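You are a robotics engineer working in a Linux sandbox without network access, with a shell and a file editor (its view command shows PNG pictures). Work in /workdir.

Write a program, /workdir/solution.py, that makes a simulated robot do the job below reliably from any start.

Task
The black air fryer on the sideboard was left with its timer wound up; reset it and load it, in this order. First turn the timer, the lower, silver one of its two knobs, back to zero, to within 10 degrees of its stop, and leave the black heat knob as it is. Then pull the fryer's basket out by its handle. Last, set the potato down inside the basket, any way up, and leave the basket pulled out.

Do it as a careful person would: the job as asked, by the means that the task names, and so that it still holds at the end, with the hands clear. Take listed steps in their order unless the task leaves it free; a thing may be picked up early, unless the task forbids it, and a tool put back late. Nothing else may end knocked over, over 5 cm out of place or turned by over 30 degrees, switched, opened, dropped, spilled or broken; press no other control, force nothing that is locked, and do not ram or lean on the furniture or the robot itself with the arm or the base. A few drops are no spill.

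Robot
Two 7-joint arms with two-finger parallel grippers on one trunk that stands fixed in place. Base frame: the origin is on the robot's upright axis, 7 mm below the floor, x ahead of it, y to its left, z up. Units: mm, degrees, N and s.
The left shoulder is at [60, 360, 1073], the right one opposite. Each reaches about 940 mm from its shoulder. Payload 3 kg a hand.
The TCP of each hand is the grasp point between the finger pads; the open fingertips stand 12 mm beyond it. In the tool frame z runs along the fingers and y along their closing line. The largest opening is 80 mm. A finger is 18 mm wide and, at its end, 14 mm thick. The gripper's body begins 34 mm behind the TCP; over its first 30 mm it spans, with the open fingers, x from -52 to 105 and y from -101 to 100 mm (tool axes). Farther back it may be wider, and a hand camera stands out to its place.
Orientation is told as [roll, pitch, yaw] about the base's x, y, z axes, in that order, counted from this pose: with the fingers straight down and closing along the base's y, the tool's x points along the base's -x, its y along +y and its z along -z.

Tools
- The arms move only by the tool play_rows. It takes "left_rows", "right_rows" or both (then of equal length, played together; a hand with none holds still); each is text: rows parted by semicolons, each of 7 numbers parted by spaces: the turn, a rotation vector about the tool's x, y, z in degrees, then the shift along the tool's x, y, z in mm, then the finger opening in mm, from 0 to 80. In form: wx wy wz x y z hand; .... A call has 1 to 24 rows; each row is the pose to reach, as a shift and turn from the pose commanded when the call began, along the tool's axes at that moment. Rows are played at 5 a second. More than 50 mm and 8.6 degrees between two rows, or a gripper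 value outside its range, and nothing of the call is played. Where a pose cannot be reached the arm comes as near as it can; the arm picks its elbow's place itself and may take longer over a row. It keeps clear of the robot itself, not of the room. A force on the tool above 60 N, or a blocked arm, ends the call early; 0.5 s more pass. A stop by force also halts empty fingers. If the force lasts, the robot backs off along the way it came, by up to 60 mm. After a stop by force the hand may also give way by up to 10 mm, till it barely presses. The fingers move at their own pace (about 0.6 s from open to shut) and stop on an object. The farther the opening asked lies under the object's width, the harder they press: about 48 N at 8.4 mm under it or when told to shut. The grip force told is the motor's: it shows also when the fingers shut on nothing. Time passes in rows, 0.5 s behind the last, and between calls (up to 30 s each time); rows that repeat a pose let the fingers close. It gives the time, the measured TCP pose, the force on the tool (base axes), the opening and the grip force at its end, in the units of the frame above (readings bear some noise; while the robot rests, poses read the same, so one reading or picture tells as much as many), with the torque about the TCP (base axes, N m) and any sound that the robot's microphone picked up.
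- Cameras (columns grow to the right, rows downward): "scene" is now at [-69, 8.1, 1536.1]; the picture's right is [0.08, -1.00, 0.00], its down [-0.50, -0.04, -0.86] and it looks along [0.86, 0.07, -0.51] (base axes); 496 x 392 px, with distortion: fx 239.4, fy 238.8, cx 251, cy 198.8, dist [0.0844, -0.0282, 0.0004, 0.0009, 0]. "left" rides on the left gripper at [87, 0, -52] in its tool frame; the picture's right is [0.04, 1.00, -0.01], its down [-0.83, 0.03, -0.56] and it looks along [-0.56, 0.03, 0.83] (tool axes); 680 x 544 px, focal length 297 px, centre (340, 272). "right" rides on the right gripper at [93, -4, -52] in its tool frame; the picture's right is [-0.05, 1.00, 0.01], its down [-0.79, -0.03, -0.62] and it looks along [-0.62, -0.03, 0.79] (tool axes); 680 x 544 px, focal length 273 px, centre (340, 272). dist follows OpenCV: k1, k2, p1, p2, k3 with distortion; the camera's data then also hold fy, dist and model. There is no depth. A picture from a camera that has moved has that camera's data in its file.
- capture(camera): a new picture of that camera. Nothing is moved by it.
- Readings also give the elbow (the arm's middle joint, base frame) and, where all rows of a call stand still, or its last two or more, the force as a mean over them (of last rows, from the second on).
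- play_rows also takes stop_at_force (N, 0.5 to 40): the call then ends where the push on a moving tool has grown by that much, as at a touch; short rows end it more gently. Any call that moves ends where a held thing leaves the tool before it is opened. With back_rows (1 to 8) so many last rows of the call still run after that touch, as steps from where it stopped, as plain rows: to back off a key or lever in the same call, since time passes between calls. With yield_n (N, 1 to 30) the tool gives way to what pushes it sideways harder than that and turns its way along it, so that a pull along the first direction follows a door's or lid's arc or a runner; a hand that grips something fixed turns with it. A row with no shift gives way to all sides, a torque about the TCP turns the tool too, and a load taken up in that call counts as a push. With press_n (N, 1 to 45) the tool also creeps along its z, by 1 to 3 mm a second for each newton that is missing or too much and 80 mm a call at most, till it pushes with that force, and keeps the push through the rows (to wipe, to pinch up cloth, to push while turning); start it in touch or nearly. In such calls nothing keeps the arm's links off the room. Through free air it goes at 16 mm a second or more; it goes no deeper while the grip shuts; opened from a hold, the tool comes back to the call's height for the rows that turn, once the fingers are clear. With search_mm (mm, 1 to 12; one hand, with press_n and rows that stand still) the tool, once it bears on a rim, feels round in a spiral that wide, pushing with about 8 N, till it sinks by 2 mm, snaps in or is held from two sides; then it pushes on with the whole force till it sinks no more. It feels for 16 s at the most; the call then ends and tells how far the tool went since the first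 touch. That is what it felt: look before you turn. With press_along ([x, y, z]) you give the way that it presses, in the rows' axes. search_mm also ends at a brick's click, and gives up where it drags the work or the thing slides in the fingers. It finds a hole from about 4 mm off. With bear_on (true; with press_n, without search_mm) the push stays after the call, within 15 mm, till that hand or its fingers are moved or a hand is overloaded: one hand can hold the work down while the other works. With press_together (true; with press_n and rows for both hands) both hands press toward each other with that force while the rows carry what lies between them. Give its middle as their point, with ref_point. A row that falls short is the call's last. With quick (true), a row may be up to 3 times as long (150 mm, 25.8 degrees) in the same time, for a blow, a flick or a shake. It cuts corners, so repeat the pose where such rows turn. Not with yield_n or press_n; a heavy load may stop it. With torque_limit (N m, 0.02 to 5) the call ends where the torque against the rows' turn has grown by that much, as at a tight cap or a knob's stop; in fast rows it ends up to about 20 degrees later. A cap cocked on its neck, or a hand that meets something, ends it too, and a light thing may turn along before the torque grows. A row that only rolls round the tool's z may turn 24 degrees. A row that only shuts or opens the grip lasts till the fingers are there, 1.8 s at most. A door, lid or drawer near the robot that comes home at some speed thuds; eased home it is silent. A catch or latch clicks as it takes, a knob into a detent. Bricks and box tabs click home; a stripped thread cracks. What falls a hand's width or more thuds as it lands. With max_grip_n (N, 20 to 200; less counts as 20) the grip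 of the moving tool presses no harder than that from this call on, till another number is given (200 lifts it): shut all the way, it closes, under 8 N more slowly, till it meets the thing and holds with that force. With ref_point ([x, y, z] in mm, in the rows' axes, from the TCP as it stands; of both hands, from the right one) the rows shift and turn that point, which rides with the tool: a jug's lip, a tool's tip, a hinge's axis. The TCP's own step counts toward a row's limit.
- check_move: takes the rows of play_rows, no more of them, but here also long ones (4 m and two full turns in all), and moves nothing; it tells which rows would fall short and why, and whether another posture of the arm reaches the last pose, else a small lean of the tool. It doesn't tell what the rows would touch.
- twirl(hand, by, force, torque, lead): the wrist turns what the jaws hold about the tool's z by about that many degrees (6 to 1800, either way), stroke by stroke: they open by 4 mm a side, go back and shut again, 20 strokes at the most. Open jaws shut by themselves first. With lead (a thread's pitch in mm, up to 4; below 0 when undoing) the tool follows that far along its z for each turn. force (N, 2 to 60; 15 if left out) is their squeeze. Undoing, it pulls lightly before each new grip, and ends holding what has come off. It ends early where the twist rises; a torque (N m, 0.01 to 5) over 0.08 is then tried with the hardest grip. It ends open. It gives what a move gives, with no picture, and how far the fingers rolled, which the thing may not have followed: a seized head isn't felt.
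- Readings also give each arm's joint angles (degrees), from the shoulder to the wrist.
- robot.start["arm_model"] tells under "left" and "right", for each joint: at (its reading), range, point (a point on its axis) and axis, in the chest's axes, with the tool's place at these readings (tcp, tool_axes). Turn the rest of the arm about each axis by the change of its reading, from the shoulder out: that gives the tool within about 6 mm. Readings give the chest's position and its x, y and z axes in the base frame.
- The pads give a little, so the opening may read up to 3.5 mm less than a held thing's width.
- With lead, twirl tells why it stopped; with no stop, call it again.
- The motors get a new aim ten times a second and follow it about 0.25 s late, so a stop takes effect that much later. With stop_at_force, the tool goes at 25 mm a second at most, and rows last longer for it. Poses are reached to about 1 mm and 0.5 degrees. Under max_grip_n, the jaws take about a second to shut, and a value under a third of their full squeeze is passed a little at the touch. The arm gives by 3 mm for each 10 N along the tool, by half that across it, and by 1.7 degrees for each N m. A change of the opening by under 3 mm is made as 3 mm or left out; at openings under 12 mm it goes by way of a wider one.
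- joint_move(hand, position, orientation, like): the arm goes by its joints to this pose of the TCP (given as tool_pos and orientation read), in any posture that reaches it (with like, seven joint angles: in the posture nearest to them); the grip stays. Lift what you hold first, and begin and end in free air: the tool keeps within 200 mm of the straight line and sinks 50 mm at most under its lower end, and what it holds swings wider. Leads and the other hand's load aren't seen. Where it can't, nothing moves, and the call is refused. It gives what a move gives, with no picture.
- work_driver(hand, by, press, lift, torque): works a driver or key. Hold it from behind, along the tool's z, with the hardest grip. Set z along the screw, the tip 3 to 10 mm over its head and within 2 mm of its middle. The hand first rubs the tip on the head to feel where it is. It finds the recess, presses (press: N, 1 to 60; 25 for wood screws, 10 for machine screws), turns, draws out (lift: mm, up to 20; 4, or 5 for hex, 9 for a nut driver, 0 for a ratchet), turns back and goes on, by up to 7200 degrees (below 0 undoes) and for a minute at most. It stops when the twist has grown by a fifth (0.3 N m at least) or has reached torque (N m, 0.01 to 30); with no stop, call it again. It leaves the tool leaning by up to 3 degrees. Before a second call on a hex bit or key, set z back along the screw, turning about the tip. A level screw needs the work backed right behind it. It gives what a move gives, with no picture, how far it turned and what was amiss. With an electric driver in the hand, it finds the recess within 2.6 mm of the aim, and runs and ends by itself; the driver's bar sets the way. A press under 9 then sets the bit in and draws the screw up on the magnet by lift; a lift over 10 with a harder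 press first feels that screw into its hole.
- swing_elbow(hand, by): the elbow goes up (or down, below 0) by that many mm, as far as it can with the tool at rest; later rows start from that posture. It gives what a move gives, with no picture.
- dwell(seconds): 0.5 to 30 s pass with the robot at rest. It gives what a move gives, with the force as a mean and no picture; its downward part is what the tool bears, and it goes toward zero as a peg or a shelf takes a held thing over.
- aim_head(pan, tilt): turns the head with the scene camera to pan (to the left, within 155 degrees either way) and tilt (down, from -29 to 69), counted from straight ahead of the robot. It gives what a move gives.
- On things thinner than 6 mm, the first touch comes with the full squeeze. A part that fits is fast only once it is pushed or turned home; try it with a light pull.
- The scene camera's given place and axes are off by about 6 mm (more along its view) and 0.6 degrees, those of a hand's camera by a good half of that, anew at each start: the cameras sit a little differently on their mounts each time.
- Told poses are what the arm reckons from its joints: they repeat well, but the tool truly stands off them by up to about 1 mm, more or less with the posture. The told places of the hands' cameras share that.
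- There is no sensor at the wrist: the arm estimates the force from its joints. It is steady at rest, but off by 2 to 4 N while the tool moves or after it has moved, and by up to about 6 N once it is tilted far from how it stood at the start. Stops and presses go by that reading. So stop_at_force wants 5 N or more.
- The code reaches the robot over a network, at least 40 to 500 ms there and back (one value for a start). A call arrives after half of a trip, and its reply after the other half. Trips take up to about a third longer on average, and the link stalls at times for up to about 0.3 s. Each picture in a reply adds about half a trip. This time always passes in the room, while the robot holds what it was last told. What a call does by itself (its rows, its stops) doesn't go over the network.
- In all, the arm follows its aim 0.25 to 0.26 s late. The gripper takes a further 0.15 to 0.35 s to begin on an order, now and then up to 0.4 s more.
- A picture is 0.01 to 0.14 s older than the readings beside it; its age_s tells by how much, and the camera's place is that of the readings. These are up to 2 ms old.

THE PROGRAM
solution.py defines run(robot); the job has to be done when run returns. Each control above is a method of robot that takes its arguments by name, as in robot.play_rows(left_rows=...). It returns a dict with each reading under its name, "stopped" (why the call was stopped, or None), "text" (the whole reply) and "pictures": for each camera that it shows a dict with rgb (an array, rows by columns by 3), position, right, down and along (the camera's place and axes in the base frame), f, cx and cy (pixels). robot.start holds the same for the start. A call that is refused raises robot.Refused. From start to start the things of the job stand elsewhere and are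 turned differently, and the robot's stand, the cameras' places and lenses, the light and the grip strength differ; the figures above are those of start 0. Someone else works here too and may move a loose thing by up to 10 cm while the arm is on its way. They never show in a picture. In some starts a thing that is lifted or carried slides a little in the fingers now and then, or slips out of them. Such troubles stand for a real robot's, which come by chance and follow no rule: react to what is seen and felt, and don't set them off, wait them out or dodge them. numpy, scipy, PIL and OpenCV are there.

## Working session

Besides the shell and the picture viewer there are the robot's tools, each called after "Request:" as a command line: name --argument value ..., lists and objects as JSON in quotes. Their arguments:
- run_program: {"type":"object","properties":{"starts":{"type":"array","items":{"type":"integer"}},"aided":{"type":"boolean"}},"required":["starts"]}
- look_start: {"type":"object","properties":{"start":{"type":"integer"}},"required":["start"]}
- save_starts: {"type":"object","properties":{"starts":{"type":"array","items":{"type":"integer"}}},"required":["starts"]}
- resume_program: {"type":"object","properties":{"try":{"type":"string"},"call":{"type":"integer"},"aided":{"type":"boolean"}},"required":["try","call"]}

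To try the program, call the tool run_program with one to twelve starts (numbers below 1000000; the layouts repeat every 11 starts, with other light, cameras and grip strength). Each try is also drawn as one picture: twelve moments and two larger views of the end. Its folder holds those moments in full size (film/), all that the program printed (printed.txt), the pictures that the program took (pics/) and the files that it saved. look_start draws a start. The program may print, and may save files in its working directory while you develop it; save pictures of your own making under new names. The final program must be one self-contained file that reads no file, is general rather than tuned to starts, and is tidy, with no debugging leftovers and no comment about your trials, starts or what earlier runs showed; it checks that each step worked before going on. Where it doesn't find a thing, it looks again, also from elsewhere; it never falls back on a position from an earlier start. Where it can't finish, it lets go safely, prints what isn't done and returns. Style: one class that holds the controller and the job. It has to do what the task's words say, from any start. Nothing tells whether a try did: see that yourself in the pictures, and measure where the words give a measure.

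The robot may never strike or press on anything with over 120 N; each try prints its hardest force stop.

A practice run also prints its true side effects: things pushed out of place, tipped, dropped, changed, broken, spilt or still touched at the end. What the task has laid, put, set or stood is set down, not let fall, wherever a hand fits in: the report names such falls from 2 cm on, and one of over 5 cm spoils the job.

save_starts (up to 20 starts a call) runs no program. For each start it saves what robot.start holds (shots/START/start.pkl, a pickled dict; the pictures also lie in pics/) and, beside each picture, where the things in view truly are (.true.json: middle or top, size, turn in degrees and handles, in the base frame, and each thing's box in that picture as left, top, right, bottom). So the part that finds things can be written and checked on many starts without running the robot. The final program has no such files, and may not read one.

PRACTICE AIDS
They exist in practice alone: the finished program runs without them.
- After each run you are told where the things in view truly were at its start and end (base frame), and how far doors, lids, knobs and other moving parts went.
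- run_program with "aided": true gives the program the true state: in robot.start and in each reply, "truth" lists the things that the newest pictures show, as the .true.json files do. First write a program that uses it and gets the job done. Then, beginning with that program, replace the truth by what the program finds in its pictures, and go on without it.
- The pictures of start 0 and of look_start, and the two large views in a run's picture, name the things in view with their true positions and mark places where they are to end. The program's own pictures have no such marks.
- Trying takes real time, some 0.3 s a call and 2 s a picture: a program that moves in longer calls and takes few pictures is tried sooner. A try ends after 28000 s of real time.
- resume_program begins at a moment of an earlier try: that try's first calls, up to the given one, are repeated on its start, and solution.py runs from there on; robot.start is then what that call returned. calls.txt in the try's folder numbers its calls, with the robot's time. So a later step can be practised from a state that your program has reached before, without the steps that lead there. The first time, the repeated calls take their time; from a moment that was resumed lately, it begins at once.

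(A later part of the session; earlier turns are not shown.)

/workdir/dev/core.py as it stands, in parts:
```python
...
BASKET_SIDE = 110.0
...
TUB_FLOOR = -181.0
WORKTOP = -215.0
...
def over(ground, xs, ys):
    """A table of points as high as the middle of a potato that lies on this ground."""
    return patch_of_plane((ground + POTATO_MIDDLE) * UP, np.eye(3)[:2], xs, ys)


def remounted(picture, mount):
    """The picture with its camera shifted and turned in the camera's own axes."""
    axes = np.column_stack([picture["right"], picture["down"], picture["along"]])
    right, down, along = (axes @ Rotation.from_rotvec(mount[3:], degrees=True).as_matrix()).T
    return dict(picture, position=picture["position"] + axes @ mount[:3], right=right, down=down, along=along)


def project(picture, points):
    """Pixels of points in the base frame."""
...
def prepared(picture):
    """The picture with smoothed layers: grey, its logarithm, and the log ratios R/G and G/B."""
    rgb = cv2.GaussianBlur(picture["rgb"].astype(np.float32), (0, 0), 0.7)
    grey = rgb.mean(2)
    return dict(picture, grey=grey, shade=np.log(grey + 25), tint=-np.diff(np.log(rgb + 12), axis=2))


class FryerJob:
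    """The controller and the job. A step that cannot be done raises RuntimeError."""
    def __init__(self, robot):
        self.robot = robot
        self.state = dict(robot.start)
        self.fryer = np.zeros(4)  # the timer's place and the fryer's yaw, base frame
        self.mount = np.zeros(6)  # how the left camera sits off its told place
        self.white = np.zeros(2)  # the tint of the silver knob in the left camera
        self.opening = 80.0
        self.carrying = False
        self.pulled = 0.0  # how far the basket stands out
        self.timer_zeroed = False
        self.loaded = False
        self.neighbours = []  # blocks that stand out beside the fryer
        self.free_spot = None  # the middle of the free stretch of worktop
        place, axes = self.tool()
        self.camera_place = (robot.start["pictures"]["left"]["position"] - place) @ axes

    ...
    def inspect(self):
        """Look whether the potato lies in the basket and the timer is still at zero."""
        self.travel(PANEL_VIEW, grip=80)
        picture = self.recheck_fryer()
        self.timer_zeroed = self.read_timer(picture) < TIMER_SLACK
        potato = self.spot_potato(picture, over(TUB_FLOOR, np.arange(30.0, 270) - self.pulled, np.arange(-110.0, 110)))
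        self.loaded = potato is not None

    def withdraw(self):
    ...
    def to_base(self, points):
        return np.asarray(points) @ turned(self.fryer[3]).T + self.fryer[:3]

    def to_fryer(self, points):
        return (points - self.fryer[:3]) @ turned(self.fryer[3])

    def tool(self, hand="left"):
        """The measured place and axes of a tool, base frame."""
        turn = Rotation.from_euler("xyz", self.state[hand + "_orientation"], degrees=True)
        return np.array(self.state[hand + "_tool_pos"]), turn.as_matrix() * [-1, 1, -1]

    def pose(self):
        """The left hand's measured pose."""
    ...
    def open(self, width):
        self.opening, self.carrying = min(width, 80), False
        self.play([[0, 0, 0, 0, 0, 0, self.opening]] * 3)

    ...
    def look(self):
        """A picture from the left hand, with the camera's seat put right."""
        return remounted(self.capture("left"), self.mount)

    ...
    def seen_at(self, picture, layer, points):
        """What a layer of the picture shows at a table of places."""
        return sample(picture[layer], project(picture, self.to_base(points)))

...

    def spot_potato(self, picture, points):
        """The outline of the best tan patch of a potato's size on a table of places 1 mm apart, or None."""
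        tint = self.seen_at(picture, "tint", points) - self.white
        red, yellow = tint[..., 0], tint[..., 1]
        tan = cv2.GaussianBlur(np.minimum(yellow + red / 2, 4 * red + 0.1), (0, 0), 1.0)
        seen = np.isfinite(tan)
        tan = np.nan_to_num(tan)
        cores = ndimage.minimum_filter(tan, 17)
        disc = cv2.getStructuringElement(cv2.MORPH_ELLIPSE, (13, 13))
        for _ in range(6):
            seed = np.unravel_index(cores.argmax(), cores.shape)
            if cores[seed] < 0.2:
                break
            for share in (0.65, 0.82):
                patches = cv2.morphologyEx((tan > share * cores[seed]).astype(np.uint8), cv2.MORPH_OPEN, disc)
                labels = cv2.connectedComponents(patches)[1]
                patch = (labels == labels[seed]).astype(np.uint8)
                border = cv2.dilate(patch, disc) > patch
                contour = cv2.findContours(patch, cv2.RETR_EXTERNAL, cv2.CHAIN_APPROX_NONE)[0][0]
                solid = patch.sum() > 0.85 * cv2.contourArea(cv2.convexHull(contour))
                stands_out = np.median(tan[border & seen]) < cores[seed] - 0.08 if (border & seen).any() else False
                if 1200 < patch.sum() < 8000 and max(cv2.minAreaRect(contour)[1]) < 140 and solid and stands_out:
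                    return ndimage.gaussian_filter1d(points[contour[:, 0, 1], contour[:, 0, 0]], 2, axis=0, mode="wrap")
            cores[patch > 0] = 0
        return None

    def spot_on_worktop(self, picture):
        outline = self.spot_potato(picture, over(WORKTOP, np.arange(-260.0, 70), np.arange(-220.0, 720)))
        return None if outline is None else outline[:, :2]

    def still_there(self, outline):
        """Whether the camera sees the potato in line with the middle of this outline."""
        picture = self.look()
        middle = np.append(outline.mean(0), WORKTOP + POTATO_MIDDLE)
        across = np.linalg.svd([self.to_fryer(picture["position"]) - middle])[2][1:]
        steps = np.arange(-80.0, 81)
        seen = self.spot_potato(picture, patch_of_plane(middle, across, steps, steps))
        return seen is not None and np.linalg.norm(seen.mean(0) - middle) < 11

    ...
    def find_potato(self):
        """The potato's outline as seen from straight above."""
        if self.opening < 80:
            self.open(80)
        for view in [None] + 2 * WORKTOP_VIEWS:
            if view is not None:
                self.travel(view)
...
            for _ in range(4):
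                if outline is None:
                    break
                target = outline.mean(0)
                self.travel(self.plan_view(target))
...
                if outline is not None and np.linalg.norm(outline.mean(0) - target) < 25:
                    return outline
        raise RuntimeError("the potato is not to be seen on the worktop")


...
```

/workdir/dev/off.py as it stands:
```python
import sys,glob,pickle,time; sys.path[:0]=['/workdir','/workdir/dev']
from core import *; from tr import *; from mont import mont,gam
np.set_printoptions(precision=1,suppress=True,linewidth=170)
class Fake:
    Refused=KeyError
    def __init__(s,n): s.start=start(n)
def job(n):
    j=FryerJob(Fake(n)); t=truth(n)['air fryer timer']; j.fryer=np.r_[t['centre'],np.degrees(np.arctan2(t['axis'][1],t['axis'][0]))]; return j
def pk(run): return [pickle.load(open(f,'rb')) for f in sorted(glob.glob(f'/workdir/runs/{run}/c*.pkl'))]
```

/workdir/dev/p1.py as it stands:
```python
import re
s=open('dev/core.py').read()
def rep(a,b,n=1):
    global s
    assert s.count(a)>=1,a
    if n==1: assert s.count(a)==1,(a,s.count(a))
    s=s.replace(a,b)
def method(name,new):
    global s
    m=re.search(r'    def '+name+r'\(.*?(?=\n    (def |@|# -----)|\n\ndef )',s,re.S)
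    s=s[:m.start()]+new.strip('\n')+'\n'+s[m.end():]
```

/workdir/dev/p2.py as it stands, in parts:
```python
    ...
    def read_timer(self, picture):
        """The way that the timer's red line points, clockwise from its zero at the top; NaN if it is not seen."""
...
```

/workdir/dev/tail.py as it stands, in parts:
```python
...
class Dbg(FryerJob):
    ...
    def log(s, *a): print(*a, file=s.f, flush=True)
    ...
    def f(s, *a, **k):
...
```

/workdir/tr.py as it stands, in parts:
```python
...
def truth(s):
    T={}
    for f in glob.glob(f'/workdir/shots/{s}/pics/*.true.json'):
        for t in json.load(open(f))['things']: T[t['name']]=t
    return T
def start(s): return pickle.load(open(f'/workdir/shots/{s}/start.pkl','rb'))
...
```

Request:
run_program --starts '[45,46,47,48]'

```text
start 45: the program ran to its end; ended at 204 s after 98 calls; force stops 0; side effects: none; picture: runs/018_start45/film.png
truly, at the start (base frame, mm): air fryer timer middle [627.0, 427.0, 1068.0], turned to 118.9 degrees (shut 0.0, open 270.0); air fryer basket middle [685.0, 470.0, 942.0], slid to 0.0 (shut 0.0, open 200.0); potato middle [295.0, 673.0, 871.0], turned 128.0 degrees; air fryer heat dial middle [630.0, 429.0, 1128.0], turned to 150.0 degrees (shut 0.0, open 180.0); soda bottle cap middle [496.0, 781.0, 1160.0], turned -92.0 degrees; filter basket middle [575.0, 656.0, 1068.0], turned -49.0 degrees; flower magnet middle [633.0, -67.0, 1574.0], turned -49.0 degrees; blue plate magnet middle [686.0, -129.0, 1511.0], turned -49.0 degrees; freezer door middle [775.0, -178.0, 1413.0], turned to 0.0 degrees (shut 0.0, open 100.0); leaf magnet middle [678.0, -119.0, 1574.0], turned -49.0 degrees; coffee maker tank middle [663.0, 733.0, 1068.0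], turned -49.0 degrees; beach magnet middle [750.0, -199.0, 1467.0], turned -49.0 degrees; coffee carafe middle [569.0, 651.0, 945.0], turned -49.0 degrees; air fryer middle [752.0, 521.0, 1025.0], turned -53.0 degrees; soda bottle middle [496.0, 781.0, 1009.0], turned -92.0 degrees
truly, at the end (base frame, mm): air fryer timer middle [627.0, 427.0, 1068.0], turned to 0.7 degrees (shut 0.0, open 270.0); air fryer basket middle [525.0, 350.0, 942.0], slid to 200.0 (shut 0.0, open 200.0); potato middle [603.0, 414.0, 904.0], turned 91.0 degrees; air fryer top [588.0, 398.0, 887.0], turned -53.0 degrees; air fryer heat dial middle [630.0, 429.0, 1128.0], turned to 150.0 degrees (shut 0.0, open 180.0); filter basket middle [575.0, 656.0, 1068.0], turned -49.0 degrees; microwave power dial middle [182.0, 784.0, 1111.0], turned to 180.0 degrees (shut 0.0, open 180.0); microwave timer middle [182.0, 784.0, 1003.0], turned to 0.0 degrees (shut 0.0, open 240.0); coffee carafe middle [569.0, 651.0, 945.0], turned -49.0 degrees; lace runner middle [322.0, 655.0, 831.0], its own corners [[-192.0, 1146.0, 853.0], [607.0, 227.0, 610.0], [705.0, 313.0, 610.0], [-94.0, 1231.0, 853.0]], 90% lying open; coffee maker switch middle [562.0, 578.0, 867.0], slid to -0.0 (shut 0.0, open 4.0); soda bottle middle [496.0, 781.0, 1009.0], turned -92.0 degrees
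truly, parts that move: air fryer timer turns from 0 (shut) to 270 (open) degrees: 118.9 at the start, 0.7 to 118.9 on the way, 0.7 at the end; air fryer basket slides from 0 (shut) to 200 (open) mm: 0 at the start, 0 to 200 on the way, 200 at the end; air fryer heat dial turns from 0 (shut) to 180 (open) degrees: 150 at the start, 150 to 150 on the way, 150 at the end; freezer door turns from 0 (shut) to 100 (open) degrees: 0 at the start, 0 to 0 on the way, 0 at the end; microwave power dial turns from 0 (shut) to 180 (open) degrees: 180 at the start, 180 to 180 on the way, 180 at the end; coffee maker switch slides from 0 (shut) to 4 (open) mm: -0 at the start, -0 to -0 on the way, -0 at the end; cutlery drawer slides from 0 (shut) to 340 (open) mm: 0 at the start, 0 to 0 on the way, 0 at the end; microwave timer turns from 0 (shut) to 240 (open) degrees: 0 at the start, 0 to 0 on the way, 0 at the end
Done: turning the timer to zero, pulling the basket out, setting the potato in the basket

start 46: the program ran to its end; ended at 200 s after 97 calls; force stops 0; side effects: none; picture: runs/018_start46/film.png
truly, at the start (base frame, mm): air fryer timer middle [789.0, -129.0, 1068.0], turned to 119.0 degrees (shut 0.0, open 270.0); air fryer basket middle [860.0, -139.0, 943.0], slid to 0.0 (shut 0.0, open 200.0); potato middle [724.0, -29.0, 872.0], turned -174.0 degrees; strawberry magnet middle [442.0, -501.0, 1429.0], turned -94.0 degrees; toucan magnet middle [443.0, -488.0, 1499.0], turned -94.0 degrees; air fryer heat dial middle [793.0, -129.0, 1128.0], turned to 150.0 degrees (shut 0.0, open 180.0); sunflower magnet middle [438.0, -564.0, 1447.0], turned -94.0 degrees; microwave power dial middle [726.0, 438.0, 1111.0], turned to 180.0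 degrees (shut 0.0, open 180.0); filter basket middle [914.0, 70.0, 1068.0], turned -94.0 degrees; flower magnet middle [444.0, -482.0, 1575.0], turned -94.0 degrees; blue plate magnet middle [438.0, -564.0, 1512.0], turned -94.0 degrees; microwave timer middle [726.0, 438.0, 1003.0], turned to 0.0 degrees (shut 0.0, open 240.0); leaf magnet middle [439.0, -551.0, 1574.0], turned -94.0 degrees; freezer door middle [466.0, -662.0, 1413.0], turned to 0.0 degrees (shut 0.0, open 100.0); lace runner middle [734.0, 247.0, 832.0], its own corners [[718.0, 958.0, 854.0], [634.0, -256.0, 610.0], [763.0, -265.0, 610.0], [848.0, 949.0, 854.0]], 92% lying open; soda bottle cap middle [1020.0, 230.0, 1140.0], turned -86.0 degrees
truly, at the end (base frame, mm): air fryer timer middle [789.0, -129.0, 1068.0], turned to 0.1 degrees (shut 0.0, open 270.0); air fryer basket middle [662.0, -111.0, 943.0], slid to 200.0 (shut 0.0, open 200.0); potato middle [757.0, -123.0, 905.0], turned -137.0 degrees; air fryer top [741.0, -122.0, 887.0], turned -98.0 degrees; flower magnet middle [444.0, -482.0, 1575.0], turned -94.0 degrees; air fryer heat dial middle [793.0, -129.0, 1128.0], turned to 150.0 degrees (shut 0.0, open 180.0); memo magnet middle [434.0, -658.0, 1358.0], turned -94.0 degrees; freezer door middle [466.0, -662.0, 1413.0], turned to 0.0 degrees (shut 0.0, open 100.0); filter basket middle [914.0, 70.0, 1068.0], turned -94.0 degrees; microwave power dial middle [726.0, 438.0, 1111.0], turned to 180.0 degrees (shut 0.0, open 180.0); microwave timer middle [726.0, 438.0, 1003.0], turned to 0.0 degrees (shut 0.0, open 240.0); coffee carafe middle [906.0, 70.0, 939.0], turned -94.0 degrees; lace runner middle [734.0, 248.0, 832.0], its own corners [[718.0, 958.0, 854.0], [634.0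, -256.0, 610.0], [763.0, -265.0, 610.0], [848.0, 949.0, 854.0]], 92% lying open; coffee maker switch middle [850.0, 24.0, 867.0], slid to -0.0 (shut 0.0, open 4.0)
truly, parts that move: air fryer timer turns from 0 (shut) to 270 (open) degrees: 119 at the start, 0.1 to 119 on the way, 0.1 at the end; air fryer basket slides from 0 (shut) to 200 (open) mm: 0 at the start, 0 to 200 on the way, 200 at the end; air fryer heat dial turns from 0 (shut) to 180 (open) degrees: 150 at the start, 150 to 150 on the way, 150 at the end; microwave power dial turns from 0 (shut) to 180 (open) degrees: 180 at the start, 180 to 180 on the way, 180 at the end; microwave timer turns from 0 (shut) to 240 (open) degrees: 0 at the start, 0 to 0 on the way, 0 at the end; freezer door turns from 0 (shut) to 100 (open) degrees: 0 at the start, 0 to 0 on the way, 0 at the end; coffee maker switch slides from 0 (shut) to 4 (open) mm: -0 at the start, -0 to -0 on the way, -0 at the end; cutlery drawer slides from 0 (shut) to 340 (open) mm: 0 at the start, 0 to 0 on the way, 0 at the end
Done: turning the timer to zero, pulling the basket out, setting the potato in the basket

start 47: the program ran to its end; ended at 220 s after 111 calls; force stops 0; side effects: none; picture: runs/018_start47/film.png
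truly, at the start (base frame, mm): air fryer timer middle [795.0, -127.0, 1079.0], turned to 118.9 degrees (shut 0.0, open 270.0); air fryer basket middle [866.0, -136.0, 953.0], slid to 0.0 (shut 0.0, open 200.0); potato middle [721.0, -83.0, 882.0], turned -141.0 degrees; strawberry magnet middle [452.0, -502.0, 1440.0], turned -93.0 degrees; flower magnet middle [454.0, -484.0, 1585.0], turned -93.0 degrees; leaf magnet middle [449.0, -553.0, 1585.0], turned -93.0 degrees; memo magnet middle [445.0, -659.0, 1369.0], turned -93.0 degrees; freezer door middle [478.0, -663.0, 1424.0], turned to 0.0 degrees (shut 0.0, open 100.0); parrot magnet middle [446.0, -613.0, 1598.0], turned -93.0 degrees; microwave power dial middle [727.0, 439.0, 1122.0], turned to 180.0 degrees (shut 0.0, open 180.0); air fryer heat dial middle [799.0, -127.0, 1139.0], turned to 150.0 degrees (shut 0.0, open 180.0); macaw magnet middle [442.0, -665.0, 1603.0], turned -93.0 degrees; microwave timer middle [727.0, 439.0, 1014.0], turned to 0.0 degrees (shut 0.0, open 240.0)
truly, at the end (base frame, mm): air fryer timer middle [795.0, -127.0, 1079.0], turned to 0.0 degrees (shut 0.0, open 270.0); air fryer basket middle [668.0, -110.0, 953.0], slid to 200.0 (shut 0.0, open 200.0); potato middle [765.0, -119.0, 916.0], turned -140.0 degrees; air fryer top [747.0, -121.0, 898.0], turned -97.0 degrees; air fryer heat dial middle [799.0, -127.0, 1139.0], turned to 150.0 degrees (shut 0.0, open 180.0); filter basket middle [918.0, 73.0, 1079.0], turned -93.0 degrees; freezer door middle [478.0, -663.0, 1424.0], turned to 0.0 degrees (shut 0.0, open 100.0); microwave power dial middle [727.0, 439.0, 1122.0], turned to 180.0 degrees (shut 0.0, open 180.0); microwave timer middle [727.0, 439.0, 1014.0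], turned to 0.0 degrees (shut 0.0, open 240.0); coffee carafe middle [910.0, 74.0, 957.0], turned -93.0 degrees; lace runner middle [736.0, 249.0, 842.0], its own corners [[713.0, 960.0, 864.0], [641.0, -256.0, 621.0], [771.0, -263.0, 621.0], [842.0, 952.0, 864.0]], 92% lying open; coffee maker switch middle [855.0, 27.0, 878.0], slid to -0.0 (shut 0.0, open 4.0)
truly, parts that move: air fryer timer turns from 0 (shut) to 270 (open) degrees: 118.9 at the start, -0 to 118.9 on the way, 0 at the end; air fryer basket slides from 0 (shut) to 200 (open) mm: 0 at the start, 0 to 200 on the way, 200 at the end; freezer door turns from 0 (shut) to 100 (open) degrees: 0 at the start, 0 to 0 on the way, 0 at the end; microwave power dial turns from 0 (shut) to 180 (open) degrees: 180 at the start, 180 to 180 on the way, 180 at the end; air fryer heat dial turns from 0 (shut) to 180 (open) degrees: 150 at the start, 150 to 150 on the way, 150 at the end; microwave timer turns from 0 (shut) to 240 (open) degrees: 0 at the start, 0 to 0 on the way, 0 at the end; coffee maker switch slides from 0 (shut) to 4 (open) mm: -0 at the start, -0 to -0 on the way, -0 at the end; cutlery drawer slides from 0 (shut) to 340 (open) mm: 0 at the start, 0 to 0 on the way, 0 at the end
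Done: turning the timer to zero, pulling the basket out, setting the potato in the basket

start 48: the program ran to its end; ended at 292 s after 140 calls; force stops 0; side effects: none; picture: runs/018_start48/film.png
truly, at the start (base frame, mm): air fryer timer middle [810.0, -124.0, 1072.0], turned to 118.9 degrees (shut 0.0, open 270.0); air fryer basket middle [882.0, -127.0, 947.0], slid to 0.0 (shut 0.0, open 200.0); potato middle [703.0, 72.0, 877.0], turned -169.0 degrees; flower magnet middle [522.0, -505.0, 1579.0], turned -86.0 degrees; microwave power dial middle [681.0, 444.0, 1115.0], turned to 180.0 degrees (shut 0.0, open 180.0); leaf magnet middle [526.0, -574.0, 1578.0], turned -86.0 degrees; memo magnet middle [535.0, -680.0, 1363.0], turned -86.0 degrees; air fryer heat dial middle [814.0, -124.0, 1132.0], turned to 150.0 degrees (shut 0.0, open 180.0); microwave timer middle [681.0, 444.0, 1007.0], turned to 0.0 degrees (shut 0.0, open 240.0); freezer door middle [567.0, -680.0, 1418.0], turned to 0.0 degrees (shut 0.0, open 100.0)
truly, at the end (base frame, mm): air fryer timer middle [810.0, -124.0, 1072.0], turned to 0.0 degrees (shut 0.0, open 270.0); air fryer basket middle [682.0, -120.0, 947.0], slid to 200.0 (shut 0.0, open 200.0); potato middle [781.0, -122.0, 911.0], turned -133.0 degrees; air fryer top [761.0, -123.0, 891.0], turned -92.0 degrees; strawberry magnet middle [522.0, -524.0, 1434.0], turned -86.0 degrees; air fryer heat dial middle [813.0, -124.0, 1132.0], turned to 150.0 degrees (shut 0.0, open 180.0); toucan magnet middle [521.0, -510.0, 1503.0], turned -86.0 degrees; flower magnet middle [522.0, -505.0, 1579.0], turned -86.0 degrees; filter basket middle [915.0, 104.0, 1073.0], turned -86.0 degrees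; microwave power dial middle [681.0, 444.0, 1115.0], turned to 180.0 degrees (shut 0.0, open 180.0); microwave timer middle [681.0, 444.0, 1007.0], turned to 0.0 degrees (shut 0.0, open 240.0); coffee carafe middle [907.0, 104.0, 951.0], turned -86.0 degrees; lace runner middle [713.0, 257.0, 836.0], its own corners [[604.0, 959.0, 858.0], [680.0, -256.0, 615.0], [810.0, -247.0, 615.0], [734.0, 968.0, 858.0]], 92% lying open; freezer door middle [567.0, -680.0, 1418.0], turned to 0.0 degrees (shut 0.0, open 100.0); coffee maker switch middle [858.0, 51.0, 871.0], slid to -0.0 (shut 0.0, open 4.0)
truly, parts that move: air fryer timer turns from 0 (shut) to 270 (open) degrees: 118.9 at the start, 0 to 118.9 on the way, 0 at the end; air fryer basket slides from 0 (shut) to 200 (open) mm: 0 at the start, 0 to 200 on the way, 200 at the end; microwave power dial turns from 0 (shut) to 180 (open) degrees: 180 at the start, 180 to 180 on the way, 180 at the end; air fryer heat dial turns from 0 (shut) to 180 (open) degrees: 150 at the start, 150 to 150 on the way, 150 at the end; microwave timer turns from 0 (shut) to 240 (open) degrees: 0 at the start, 0 to 0 on the way, 0 at the end; freezer door turns from 0 (shut) to 100 (open) degrees: 0 at the start, 0 to 0 on the way, 0 at the end; coffee maker switch slides from 0 (shut) to 4 (open) mm: -0 at the start, -0 to -0 on the way, -0 at the end; cutlery drawer slides from 0 (shut) to 340 (open) mm: 0 at the start, 0 to 0 on the way, 0 at the end
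Done: turning the timer to zero, pulling the basket out, setting the potato in the basket
```

```bash
cd /workdir && cat > dev/sm.sh <<'E'
#!/bin/bash
# decisions and stops only
for r in "$@"; do echo "== $r"; sed -n '/<< survey/,$p' /workdir/runs/$r/log.txt | grep "spot_potato (\|plan_grasp\|<< pick\|>> set\|<< slide\|!!\|stopped\|reach\|sound\|_n': 40\|plan_entry\|force': 40" | sed -E "s/array|np.float(32|64)|'outline', |stopped in row|\(left hand\): |the force on the tool.*|'stop_at_force'|play_|np\.|_potato| [0-9.]+s$//g; s/ +/ /g; s/ q \[[^]]*\]//; s/([0-9])\.[0-9]?/\1/g; s/[(),]//g; s/\[ /[/g; s/ +/ /g" | cut -c1-130; done
E
chmod +x dev/sm.sh; dev/sm.sh 018_start47 018_start48
```

```text
== 018_start47
<< spot [-79 30 -194 ] [63 84] 
<< spot [-79 33 -194 ] [63 68] 
<< plan_grasp None False_ 
<< plan_grasp [-79 33 -190 21 -21 135 ] True_ 0 15 94
<< spot [-79 34 -196] [58 24] 
 #53 t91 [-78 33 -190 21 -21 135] F [-3 1 -0] w 58 {'max_grip_n': 40} 
<< pick True 
>> set_aside
 #56 t98 [-85 283 -189 30 -2 175] F [-0 0 0] w 58 {: 5} 11 
<< spot [-85 283 -194 ] [71 61] 
<< spot [-85 282 -194 ] [76 57 ] 
<< plan_grasp [-85 283 -190 0 0 180 ] True_ 200 23 91
<< spot [-87 286 -194 ] [77 63] 
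 #73 t127 [-54 0 -117 90 0 0 ] F [0 4 -2 ] w 30 {: 40} 
<< spot [-87 286 -194 ] [77 63] 
 #81 t142 [-74 0 -117 90 0 0 ] F [1 3 -2] w 30 {: 40} 
 #84 t155 [-235 0 -117 90 0 0 ] F [-1 3 -0] w 30 {: 8} 9 
<< slide_basket None 199718059571716
<< spot [-87 285 -194 ] [78 63] 
<< spot [-85 282 -194 ] [76 57] 
<< plan_grasp [-85 283 -190 0 0 175 ] True_ 200 23 91
<< spot [-86 283 -195] [59 58] 
 #96 t176 [-85 283 -189 0 -0 174] F [-0 1 1] w 58 {'max_grip_n': 40} 
<< pick True 
>> set_in_basket
<< plan_entry [[-61 4 -15 31 2 136 ] [-41 -0 -162 14 1 136]] 6 1
 #102 t197 [-38 -0 -152 17 1 136] F [-0 0 0] w 58 {: 6} 9 
<< spot [-31 3 -160 ] [63 76] 
== 018_start48
<< spot [-114 190 -194 ] [57 78] 
<< spot [-113 191 -194 ] [60 72] 
<< plan_grasp [-113 191 -190 0 0 95 ] True_ 200 23 102
<< spot [-172 -125 -194 ] [85 87] 
<< slide_basket None 0
<< spot [-171 -124 -194 ] [85 86] 
<< spot [-109 196 -194 ] [82 60] 
<< spot [-114 190 -194 ] [59 73] 
<< plan_grasp [-113 191 -190 0 0 100 ] True_ 200 23 101
<< spot [-171 -124 -194 ] [83 85] 
<< slide_basket None 0
<< spot [-114 190 -194 ] [57 78] 
<< spot [-113 191 -194 ] [59 73] 
<< plan_grasp [-113 191 -190 0 0 100 ] True_ 200 23 101
<< spot [-171 -123 -194 ] [85 83] 
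<< slide_basket None 0
<< spot [-114 190 -194 ] [57 77] 
<< spot [-114 191 -194 ] [59 74] 
<< plan_grasp [-113 191 -190 0 0 100 ] True_ 200 23 101
 #84 t157 [-54 0 -117 90 -0 -0] F [4 0 2] w 30 {: 40} 
<< spot [-172 -125 -194 ] [86 87] 
<< slide_basket None 1917149139067386
<< spot [-172 -125 -194 ] [85 86] 
<< spot [-109 196 -194 ] [82 60] 
<< spot [-114 191 -194 ] [59 74] 
<< plan_grasp [-113 191 -190 0 0 95 ] True_ 200 23 102
 #101 t190 [-73 0 -117 90 -0 -0] F [5 -0 2] w 30 {: 40} 
 #109 t206 [-91 0 -117 90 -0 -0] F [3 -0 2] w 30 {: 40} 
 #112 t219 [-233 1 -117 90 -0 -0] F [6 -1 2] w 30 {: 8} 2 
<< slide_basket None 199996981061803
<< spot [-115 190 -194 ] [57 77] 
<< spot [-114 191 -194 ] [60 72] 
<< plan_grasp [-113 191 -190 0 0 100 ] True_ 200 23 102
<< spot [-112 192 -194] [58 62] 
 #125 t243 [-113 192 -190 0 -0 100] F [1 0 2] w 57 {'max_grip_n': 40} 
<< pick True 
>> set_in_basket
<< plan_entry [[-61 4 -15 31 2 136 ] [-42 -2 -162 17 -2 136]] 4 -0
 #131 t267 [-36 -1 -151 19 -0 137] F [0 0 2] w 57 {: 6} 9 
<< spot [-28 0 -160 ] [63 82 ] 
```

View /workdir/runs/018_start48/film.png

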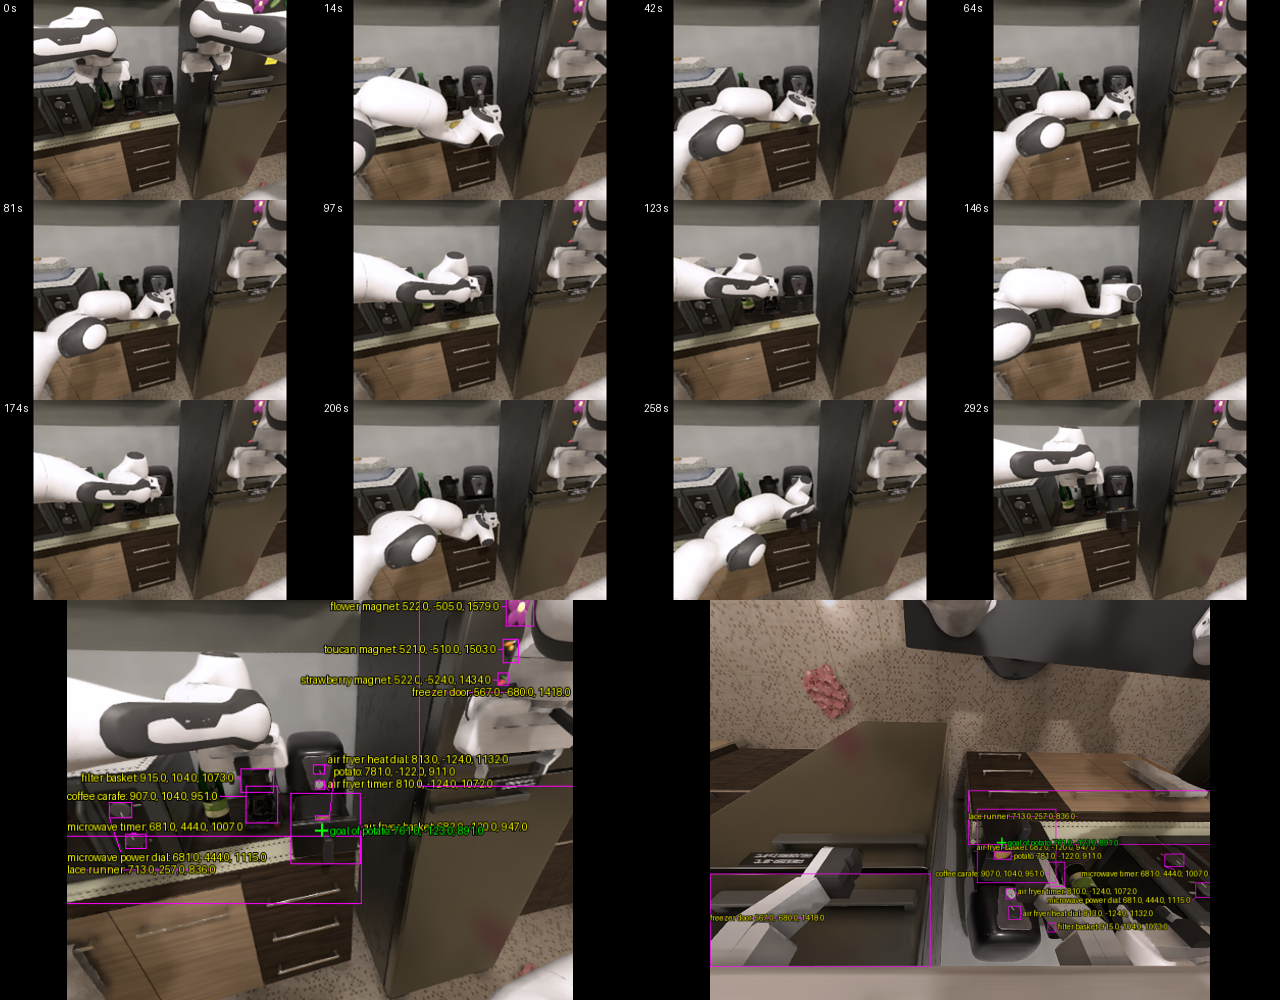

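```bash
cd /workdir && cat > dev/t7.py <<'E'
from off import *
import os,inspect,textwrap,core
src=textwrap.dedent(inspect.getsource(FryerJob.spot_potato))
import re
src=re.sub(r'return ndimage.gaussian_filter1d\(points.*','OUT.append((points[patch>0].mean(0)[:2],cores[seed],np.median(tan[border & seen]),np.median(red[patch>0]),np.median(yellow[patch>0]),np.median(self.seen_at(picture,"grey",points)[patch>0]))); break',src)
OUT=[]; exec(src)
for r in sorted(os.listdir('runs')):
    if not (sys.argv[1]<=r[:3]): continue
    n=int(r.split('start')[1]); j=job(n%11); T=j.to_fryer(np.array(truth(n%11 if 'potato' in truth(n%11) else n%11+11 if 'potato' in truth(n%11+11) else n%11+22)['potato']['centre']))[:2]
    tr_,fa=[],[]
    for k,p in enumerate(pk(r)[:30]):
        if p['pic']['rgb'].shape[0]!=544 or not p.get('white',np.zeros(1)).any(): continue
        j.fryer,j.mount,j.white,j.state=p['fryer'],p['mount'],p['white'],p['st']
        if j.pose()[2]<-30 or j.pose()[3]>80: continue
        pic=remounted(prepared(p['pic']),j.mount); OUT.clear()
        spot_potato(j,pic,over(WORKTOP, np.arange(-260.0, 70), np.arange(-220.0, 720)))
        for o in OUT: (tr_ if min(np.linalg.norm(o[0]-q) for q in (T,[-90,285],[-20,0]))<45 else fa).append(np.r_[k+1,o[0],100*np.array(o[1:5]),o[5]])
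    if tr_: print(r,'true min',np.min(tr_,0)[3:].astype(int),'max',np.max(tr_,0)[3:].astype(int),len(fa),[f.astype(int).tolist() for f in sorted(fa,key=lambda f:-f[3])[:2]])
E
python3 dev/t7.py 011
```

```text
011_start16 true min [62 18 21 51 43] max [62 23 21 52 88] 0 []
013_start16 true min [62  9 20 50 26] max [64 23 21 53 91] 2 [[21, -224, 0, 27, 16, 7, 21, 7], [22, -215, -196, 21, 5, 6, 16, 24]]
013_start22 true min [56 18 14 48 74] max [ 59  19  16  50 126] 2 [[13, -4, -67, 24, 13, 11, 16, 15], [13, -191, 133, 23, 10, 6, 19, 124]]
015_start12 true min [21 13 10 29 64] max [51 21 17 42 88] 0 []
015_start14 true min [21 12 16 51 63] max [ 68  20  19  56 135] 7 [[24, 46, 25, 33, 19, 9, 25, 72], [20, 44, 29, 32, 19, 8, 24, 77]]
015_start20 true min [52  7 16 44 41] max [ 55  21  16  47 117] 6 [[14, -215, 159, 27, 10, 14, 21, 125], [15, -215, 159, 26, 10, 14, 21, 126]]
015_start22 true min [57  9 14 48 40] max [ 59  19  16  50 128] 5 [[20, -217, -195, 26, 10, 8, 21, 54], [19, -211, -190, 26, 8, 7, 19, 148]]
018_start45 true min [67 17 19 57 45] max [ 70  26  20  61 105] 3 [[10, -201, -142, 25, 15, 10, 20, 62], [18, -201, -143, 24, 13, 10, 19, 66]]
018_start46 true min [59 11 16 49 35] max [ 63  25  20  52 114] 4 [[20, -223, 112, 32, 11, 8, 28, 105], [19, -223, 113, 32, 10, 8, 28, 101]]
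018_start47 true min [22  9 13 48 43] max [ 64  23  16  52 116] 6 [[22, 51, 41, 43, 24, 10, 33, 38], [16, 45, 30, 28, 11, 6, 21, 18]]
018_start48 true min [56  9 11 47 70] max [ 59  14  14  51 128] 8 [[19, -213, -194, 22, 13, 6, 17, 74], [9, -170, -123, 22, 13, 6, 15, 50]]
```

```bash
cd /workdir && cat > dev/t8.py <<'E'
from off import *
res=[]
for n in range(40):
    try: j=job(n)
    except KeyError: continue
    T=truth(n)
    if 'potato' not in T: continue
    for cam in ('left','right'):
        pic=prepared(start(n)['pictures'][cam])
        a=project(pic,np.array(T['potato']['centre'])); b=project(pic,j.to_base([-8,0,0]))
        if not all(8<p[0]<670 and 8<p[1]<535 for p in (a,b)): continue
        def win(l,p,r): x,y=p.round().astype(int); return pic[l][y-r:y+r+1,x-r:x+r+1]
        g=win('grey',b,5); w=np.median(win('tint',b,5)[g>=np.median(g)],0)
        t=win('tint',a,5).reshape(-1,2)-w; tan=np.minimum(t[:,1]+t[:,0]/2,4*t[:,0]+0.1)
        res.append((round(float(np.percentile(tan,40)),2),n,cam[0],int(np.median(win('grey',a,5))),int(np.median(g))))
print(sorted(res))
for n in range(11,22):
    j=job(n); T=truth(n).get('potato') or truth(n%11).get('potato') or truth(n+11).get('potato'); o=[]
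    ps=[prepared(p['pic']) for p in pk(f'008_start{n}') if p['pic']['rgb'].shape[0]==544]
    j.read_timer(min(ps,key=lambda p:np.linalg.norm(j.to_fryer(p['position'])-[-136,0,170])))
    for p in ps:
        c=j.to_fryer(np.array(T['centre'])); out=j.spot_on_worktop(p)
        if out is not None and np.linalg.norm(out.mean(0)-c[:2])<30:
            m=out.mean(0); t=j.seen_at(p,'tint',over(WORKTOP,m[0]+np.arange(-8,9),m[1]+np.arange(-8,9)))-j.white; o.append(round(float(np.nanpercentile(np.minimum(t[...,1]+t[...,0]/2,4*t[...,0]+0.1),10)),2))
    print(n,o)
E
python3 dev/t8.py
```

```text
[(0.41, 13, 'l', 171, 222), (0.42, 24, 'l', 168, 213), (0.43, 36, 'r', 173, 193), (0.43, 39, 'l', 160, 195), (0.45, 38, 'l', 162, 240), (0.46, 9, 'l', 158, 190), (0.46, 24, 'r', 168, 202), (0.46, 37, 'l', 141, 169), (0.47, 0, 'l', 86, 32), (0.47, 6, 'r', 139, 35), (0.47, 26, 'l', 157, 177), (0.47, 28, 'r', 117, 29), (0.48, 3, 'l', 181, 80), (0.48, 3, 'r', 130, 154), (0.48, 15, 'l', 128, 28), (0.48, 21, 'l', 124, 167), (0.49, 11, 'r', 89, 187), (0.49, 13, 'r', 156, 181), (0.49, 20, 'r', 116, 141), (0.5, 7, 'l', 154, 168), (0.5, 19, 'r', 166, 212), (0.5, 21, 'r', 138, 175), (0.5, 35, 'r', 140, 177), (0.5, 39, 'r', 139, 177), (0.51, 2, 'l', 145, 178), (0.51, 12, 'l', 114, 160), (0.51, 25, 'r', 192, 219), (0.51, 27, 'l', 106, 144), (0.51, 27, 'r', 113, 24), (0.51, 31, 'l', 135, 179), (0.51, 38, 'r', 114, 157), (0.52, 17, 'l', 139, 72), (0.52, 18, 'l', 142, 167), (0.52, 20, 'l', 137, 166), (0.52, 22, 'r', 92, 214), (0.52, 28, 'l', 145, 72), (0.53, 7, 'r', 123, 116), (0.53, 8, 'l', 115, 54), (0.53, 15, 'r', 125, 160), (0.53, 19, 'l', 147, 73), (0.53, 30, 'l', 158, 218), (0.53, 32, 'r', 137, 199), (0.53, 35, 'l', 123, 150), (0.53, 36, 'l', 147, 55), (0.53, 37, 'r', 145, 185), (0.54, 9, 'r', 133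, 188), (0.54, 17, 'r', 131, 159), (0.54, 25, 'l', 174, 79), (0.54, 29, 'l', 134, 163), (0.55, 11, 'l', 100, 44), (0.55, 31, 'r', 132, 179), (0.55, 32, 'l', 123, 173), (0.56, 5, 'r', 136, 183), (0.56, 16, 'r', 107, 142), (0.57, 1, 'l', 125, 167), (0.57, 2, 'r', 150, 182), (0.57, 34, 'l', 128, 176), (0.58, 4, 'r', 131, 159), (0.59, 14, 'r', 132, 151), (0.59, 22, 'l', 96, 185), (0.6, 10, 'l', 97, 190), (0.6, 18, 'r', 149, 179), (0.6, 29, 'r', 139, 175), (0.61, 0, 'r', 77, 164), (0.61, 6, 'l', 127, 174), (0.61, 10, 'r', 119, 166), (0.61, 33, 'r', 144, 216), (0.62, 4, 'l', 142, 242), (0.62, 14, 'l', 136, 106), (0.63, 26, 'r', 141, 163), (0.64, 5, 'l', 144, 205), (0.64, 8, 'r', 120, 156), (0.64, 33, 'l', 92, 26), (0.67, 16, 'l', 94, 186), (0.68, 30, 'r', 129, 180)]
11 [0.56, 0.56, 0.61, 0.56, 0.59]
12 [0.48, 0.48, 0.47, 0.46]
13 [0.41, 0.44, 0.44, 0.37, 0.41, 0.43]
14 [0.6, 0.63, 0.64, 0.56, 0.61, 0.58, 0.63]
15 [0.49, 0.47, 0.54, 0.54]
16 [0.57, 0.58, 0.58, 0.58, 0.58, 0.59]
17 [0.49, 0.53, 0.48, 0.53, 0.53]
18 [0.51, 0.52, 0.49, 0.53, 0.53]
19 [0.51, 0.52, 0.52, 0.56, 0.57]
20 [0.47, 0.52, 0.48, 0.51, 0.51]
21 [0.47, 0.47, 0.47, 0.48]
```

```bash
cd /workdir && cat > dev/p2.py <<'E'
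exec(open('dev/p1.py').read())
rep('''        self.opening = 80.0
''','''        self.potato_tan = 0.42  # a low guess, until the potato has been seen
        self.opening = 80.0
''')
rep('''    def spot_potato(self, picture, points):
        """The outline of the best tan patch of a potato's size on a table of places 1 mm apart, or None."""
        tint = self.seen_at(picture, "tint", points) - self.white
        red, yellow = tint[..., 0], tint[..., 1]
        tan = cv2.GaussianBlur(np.minimum(yellow + red / 2, 4 * red + 0.1), (0, 0), 1.0)
''','''    def tan_at(self, picture, points):
        """How strongly a table of places shows a potato's colour."""
        red, yellow = np.moveaxis(self.seen_at(picture, "tint", points) - self.white, 2, 0)
        return cv2.GaussianBlur(np.minimum(yellow + red / 2, 4 * red + 0.1), (0, 0), 1.0)

    def spot_potato(self, picture, points, faintest=0.66):
        """The outline of the best tan patch of a potato's size on a table of places 1 mm apart, or None."""
        tan = self.tan_at(picture, points)
''')
rep("cores[seed] < 0.2:","cores[seed] < faintest * self.potato_tan:")
rep('''        return None if outline is None else outline[:, :2]
''','''        if outline is None or outline[:, 0].mean() < self.free_spot[0] - 90:
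            return None
        return outline[:, :2]
''')
rep('''                outline = self.spot_on_worktop(self.look())
                if outline is not None and np.linalg.norm(outline.mean(0) - target) < 25:
''','''                picture = self.look()
                outline = self.spot_on_worktop(picture)
                if outline is not None and np.linalg.norm(outline.mean(0) - target) < 25:
                    core = over(WORKTOP, *(outline.mean(0)[:, None] + np.arange(-8, 9)))
                    self.potato_tan = np.nanmedian(self.tan_at(picture, core))
''')
rep('''        potato = self.spot_potato(picture, over(TUB_FLOOR, np.arange(30.0, 270) - self.pulled, np.arange(-110.0, 110)))
        self.loaded = potato is not None
''','''        tub = over(TUB_FLOOR, np.arange(30.0, 270) - self.pulled, np.arange(-BASKET_SIDE, BASKET_SIDE))
        self.loaded = self.spot_potato(picture, tub, faintest=0.5) is not None
''')
open('dev/core.py','w').write(s)
E
python3 dev/p2.py; cat dev/core.py dev/tail.py > solution.py; python3 -c "import solution"
```

```text
(no output)
```

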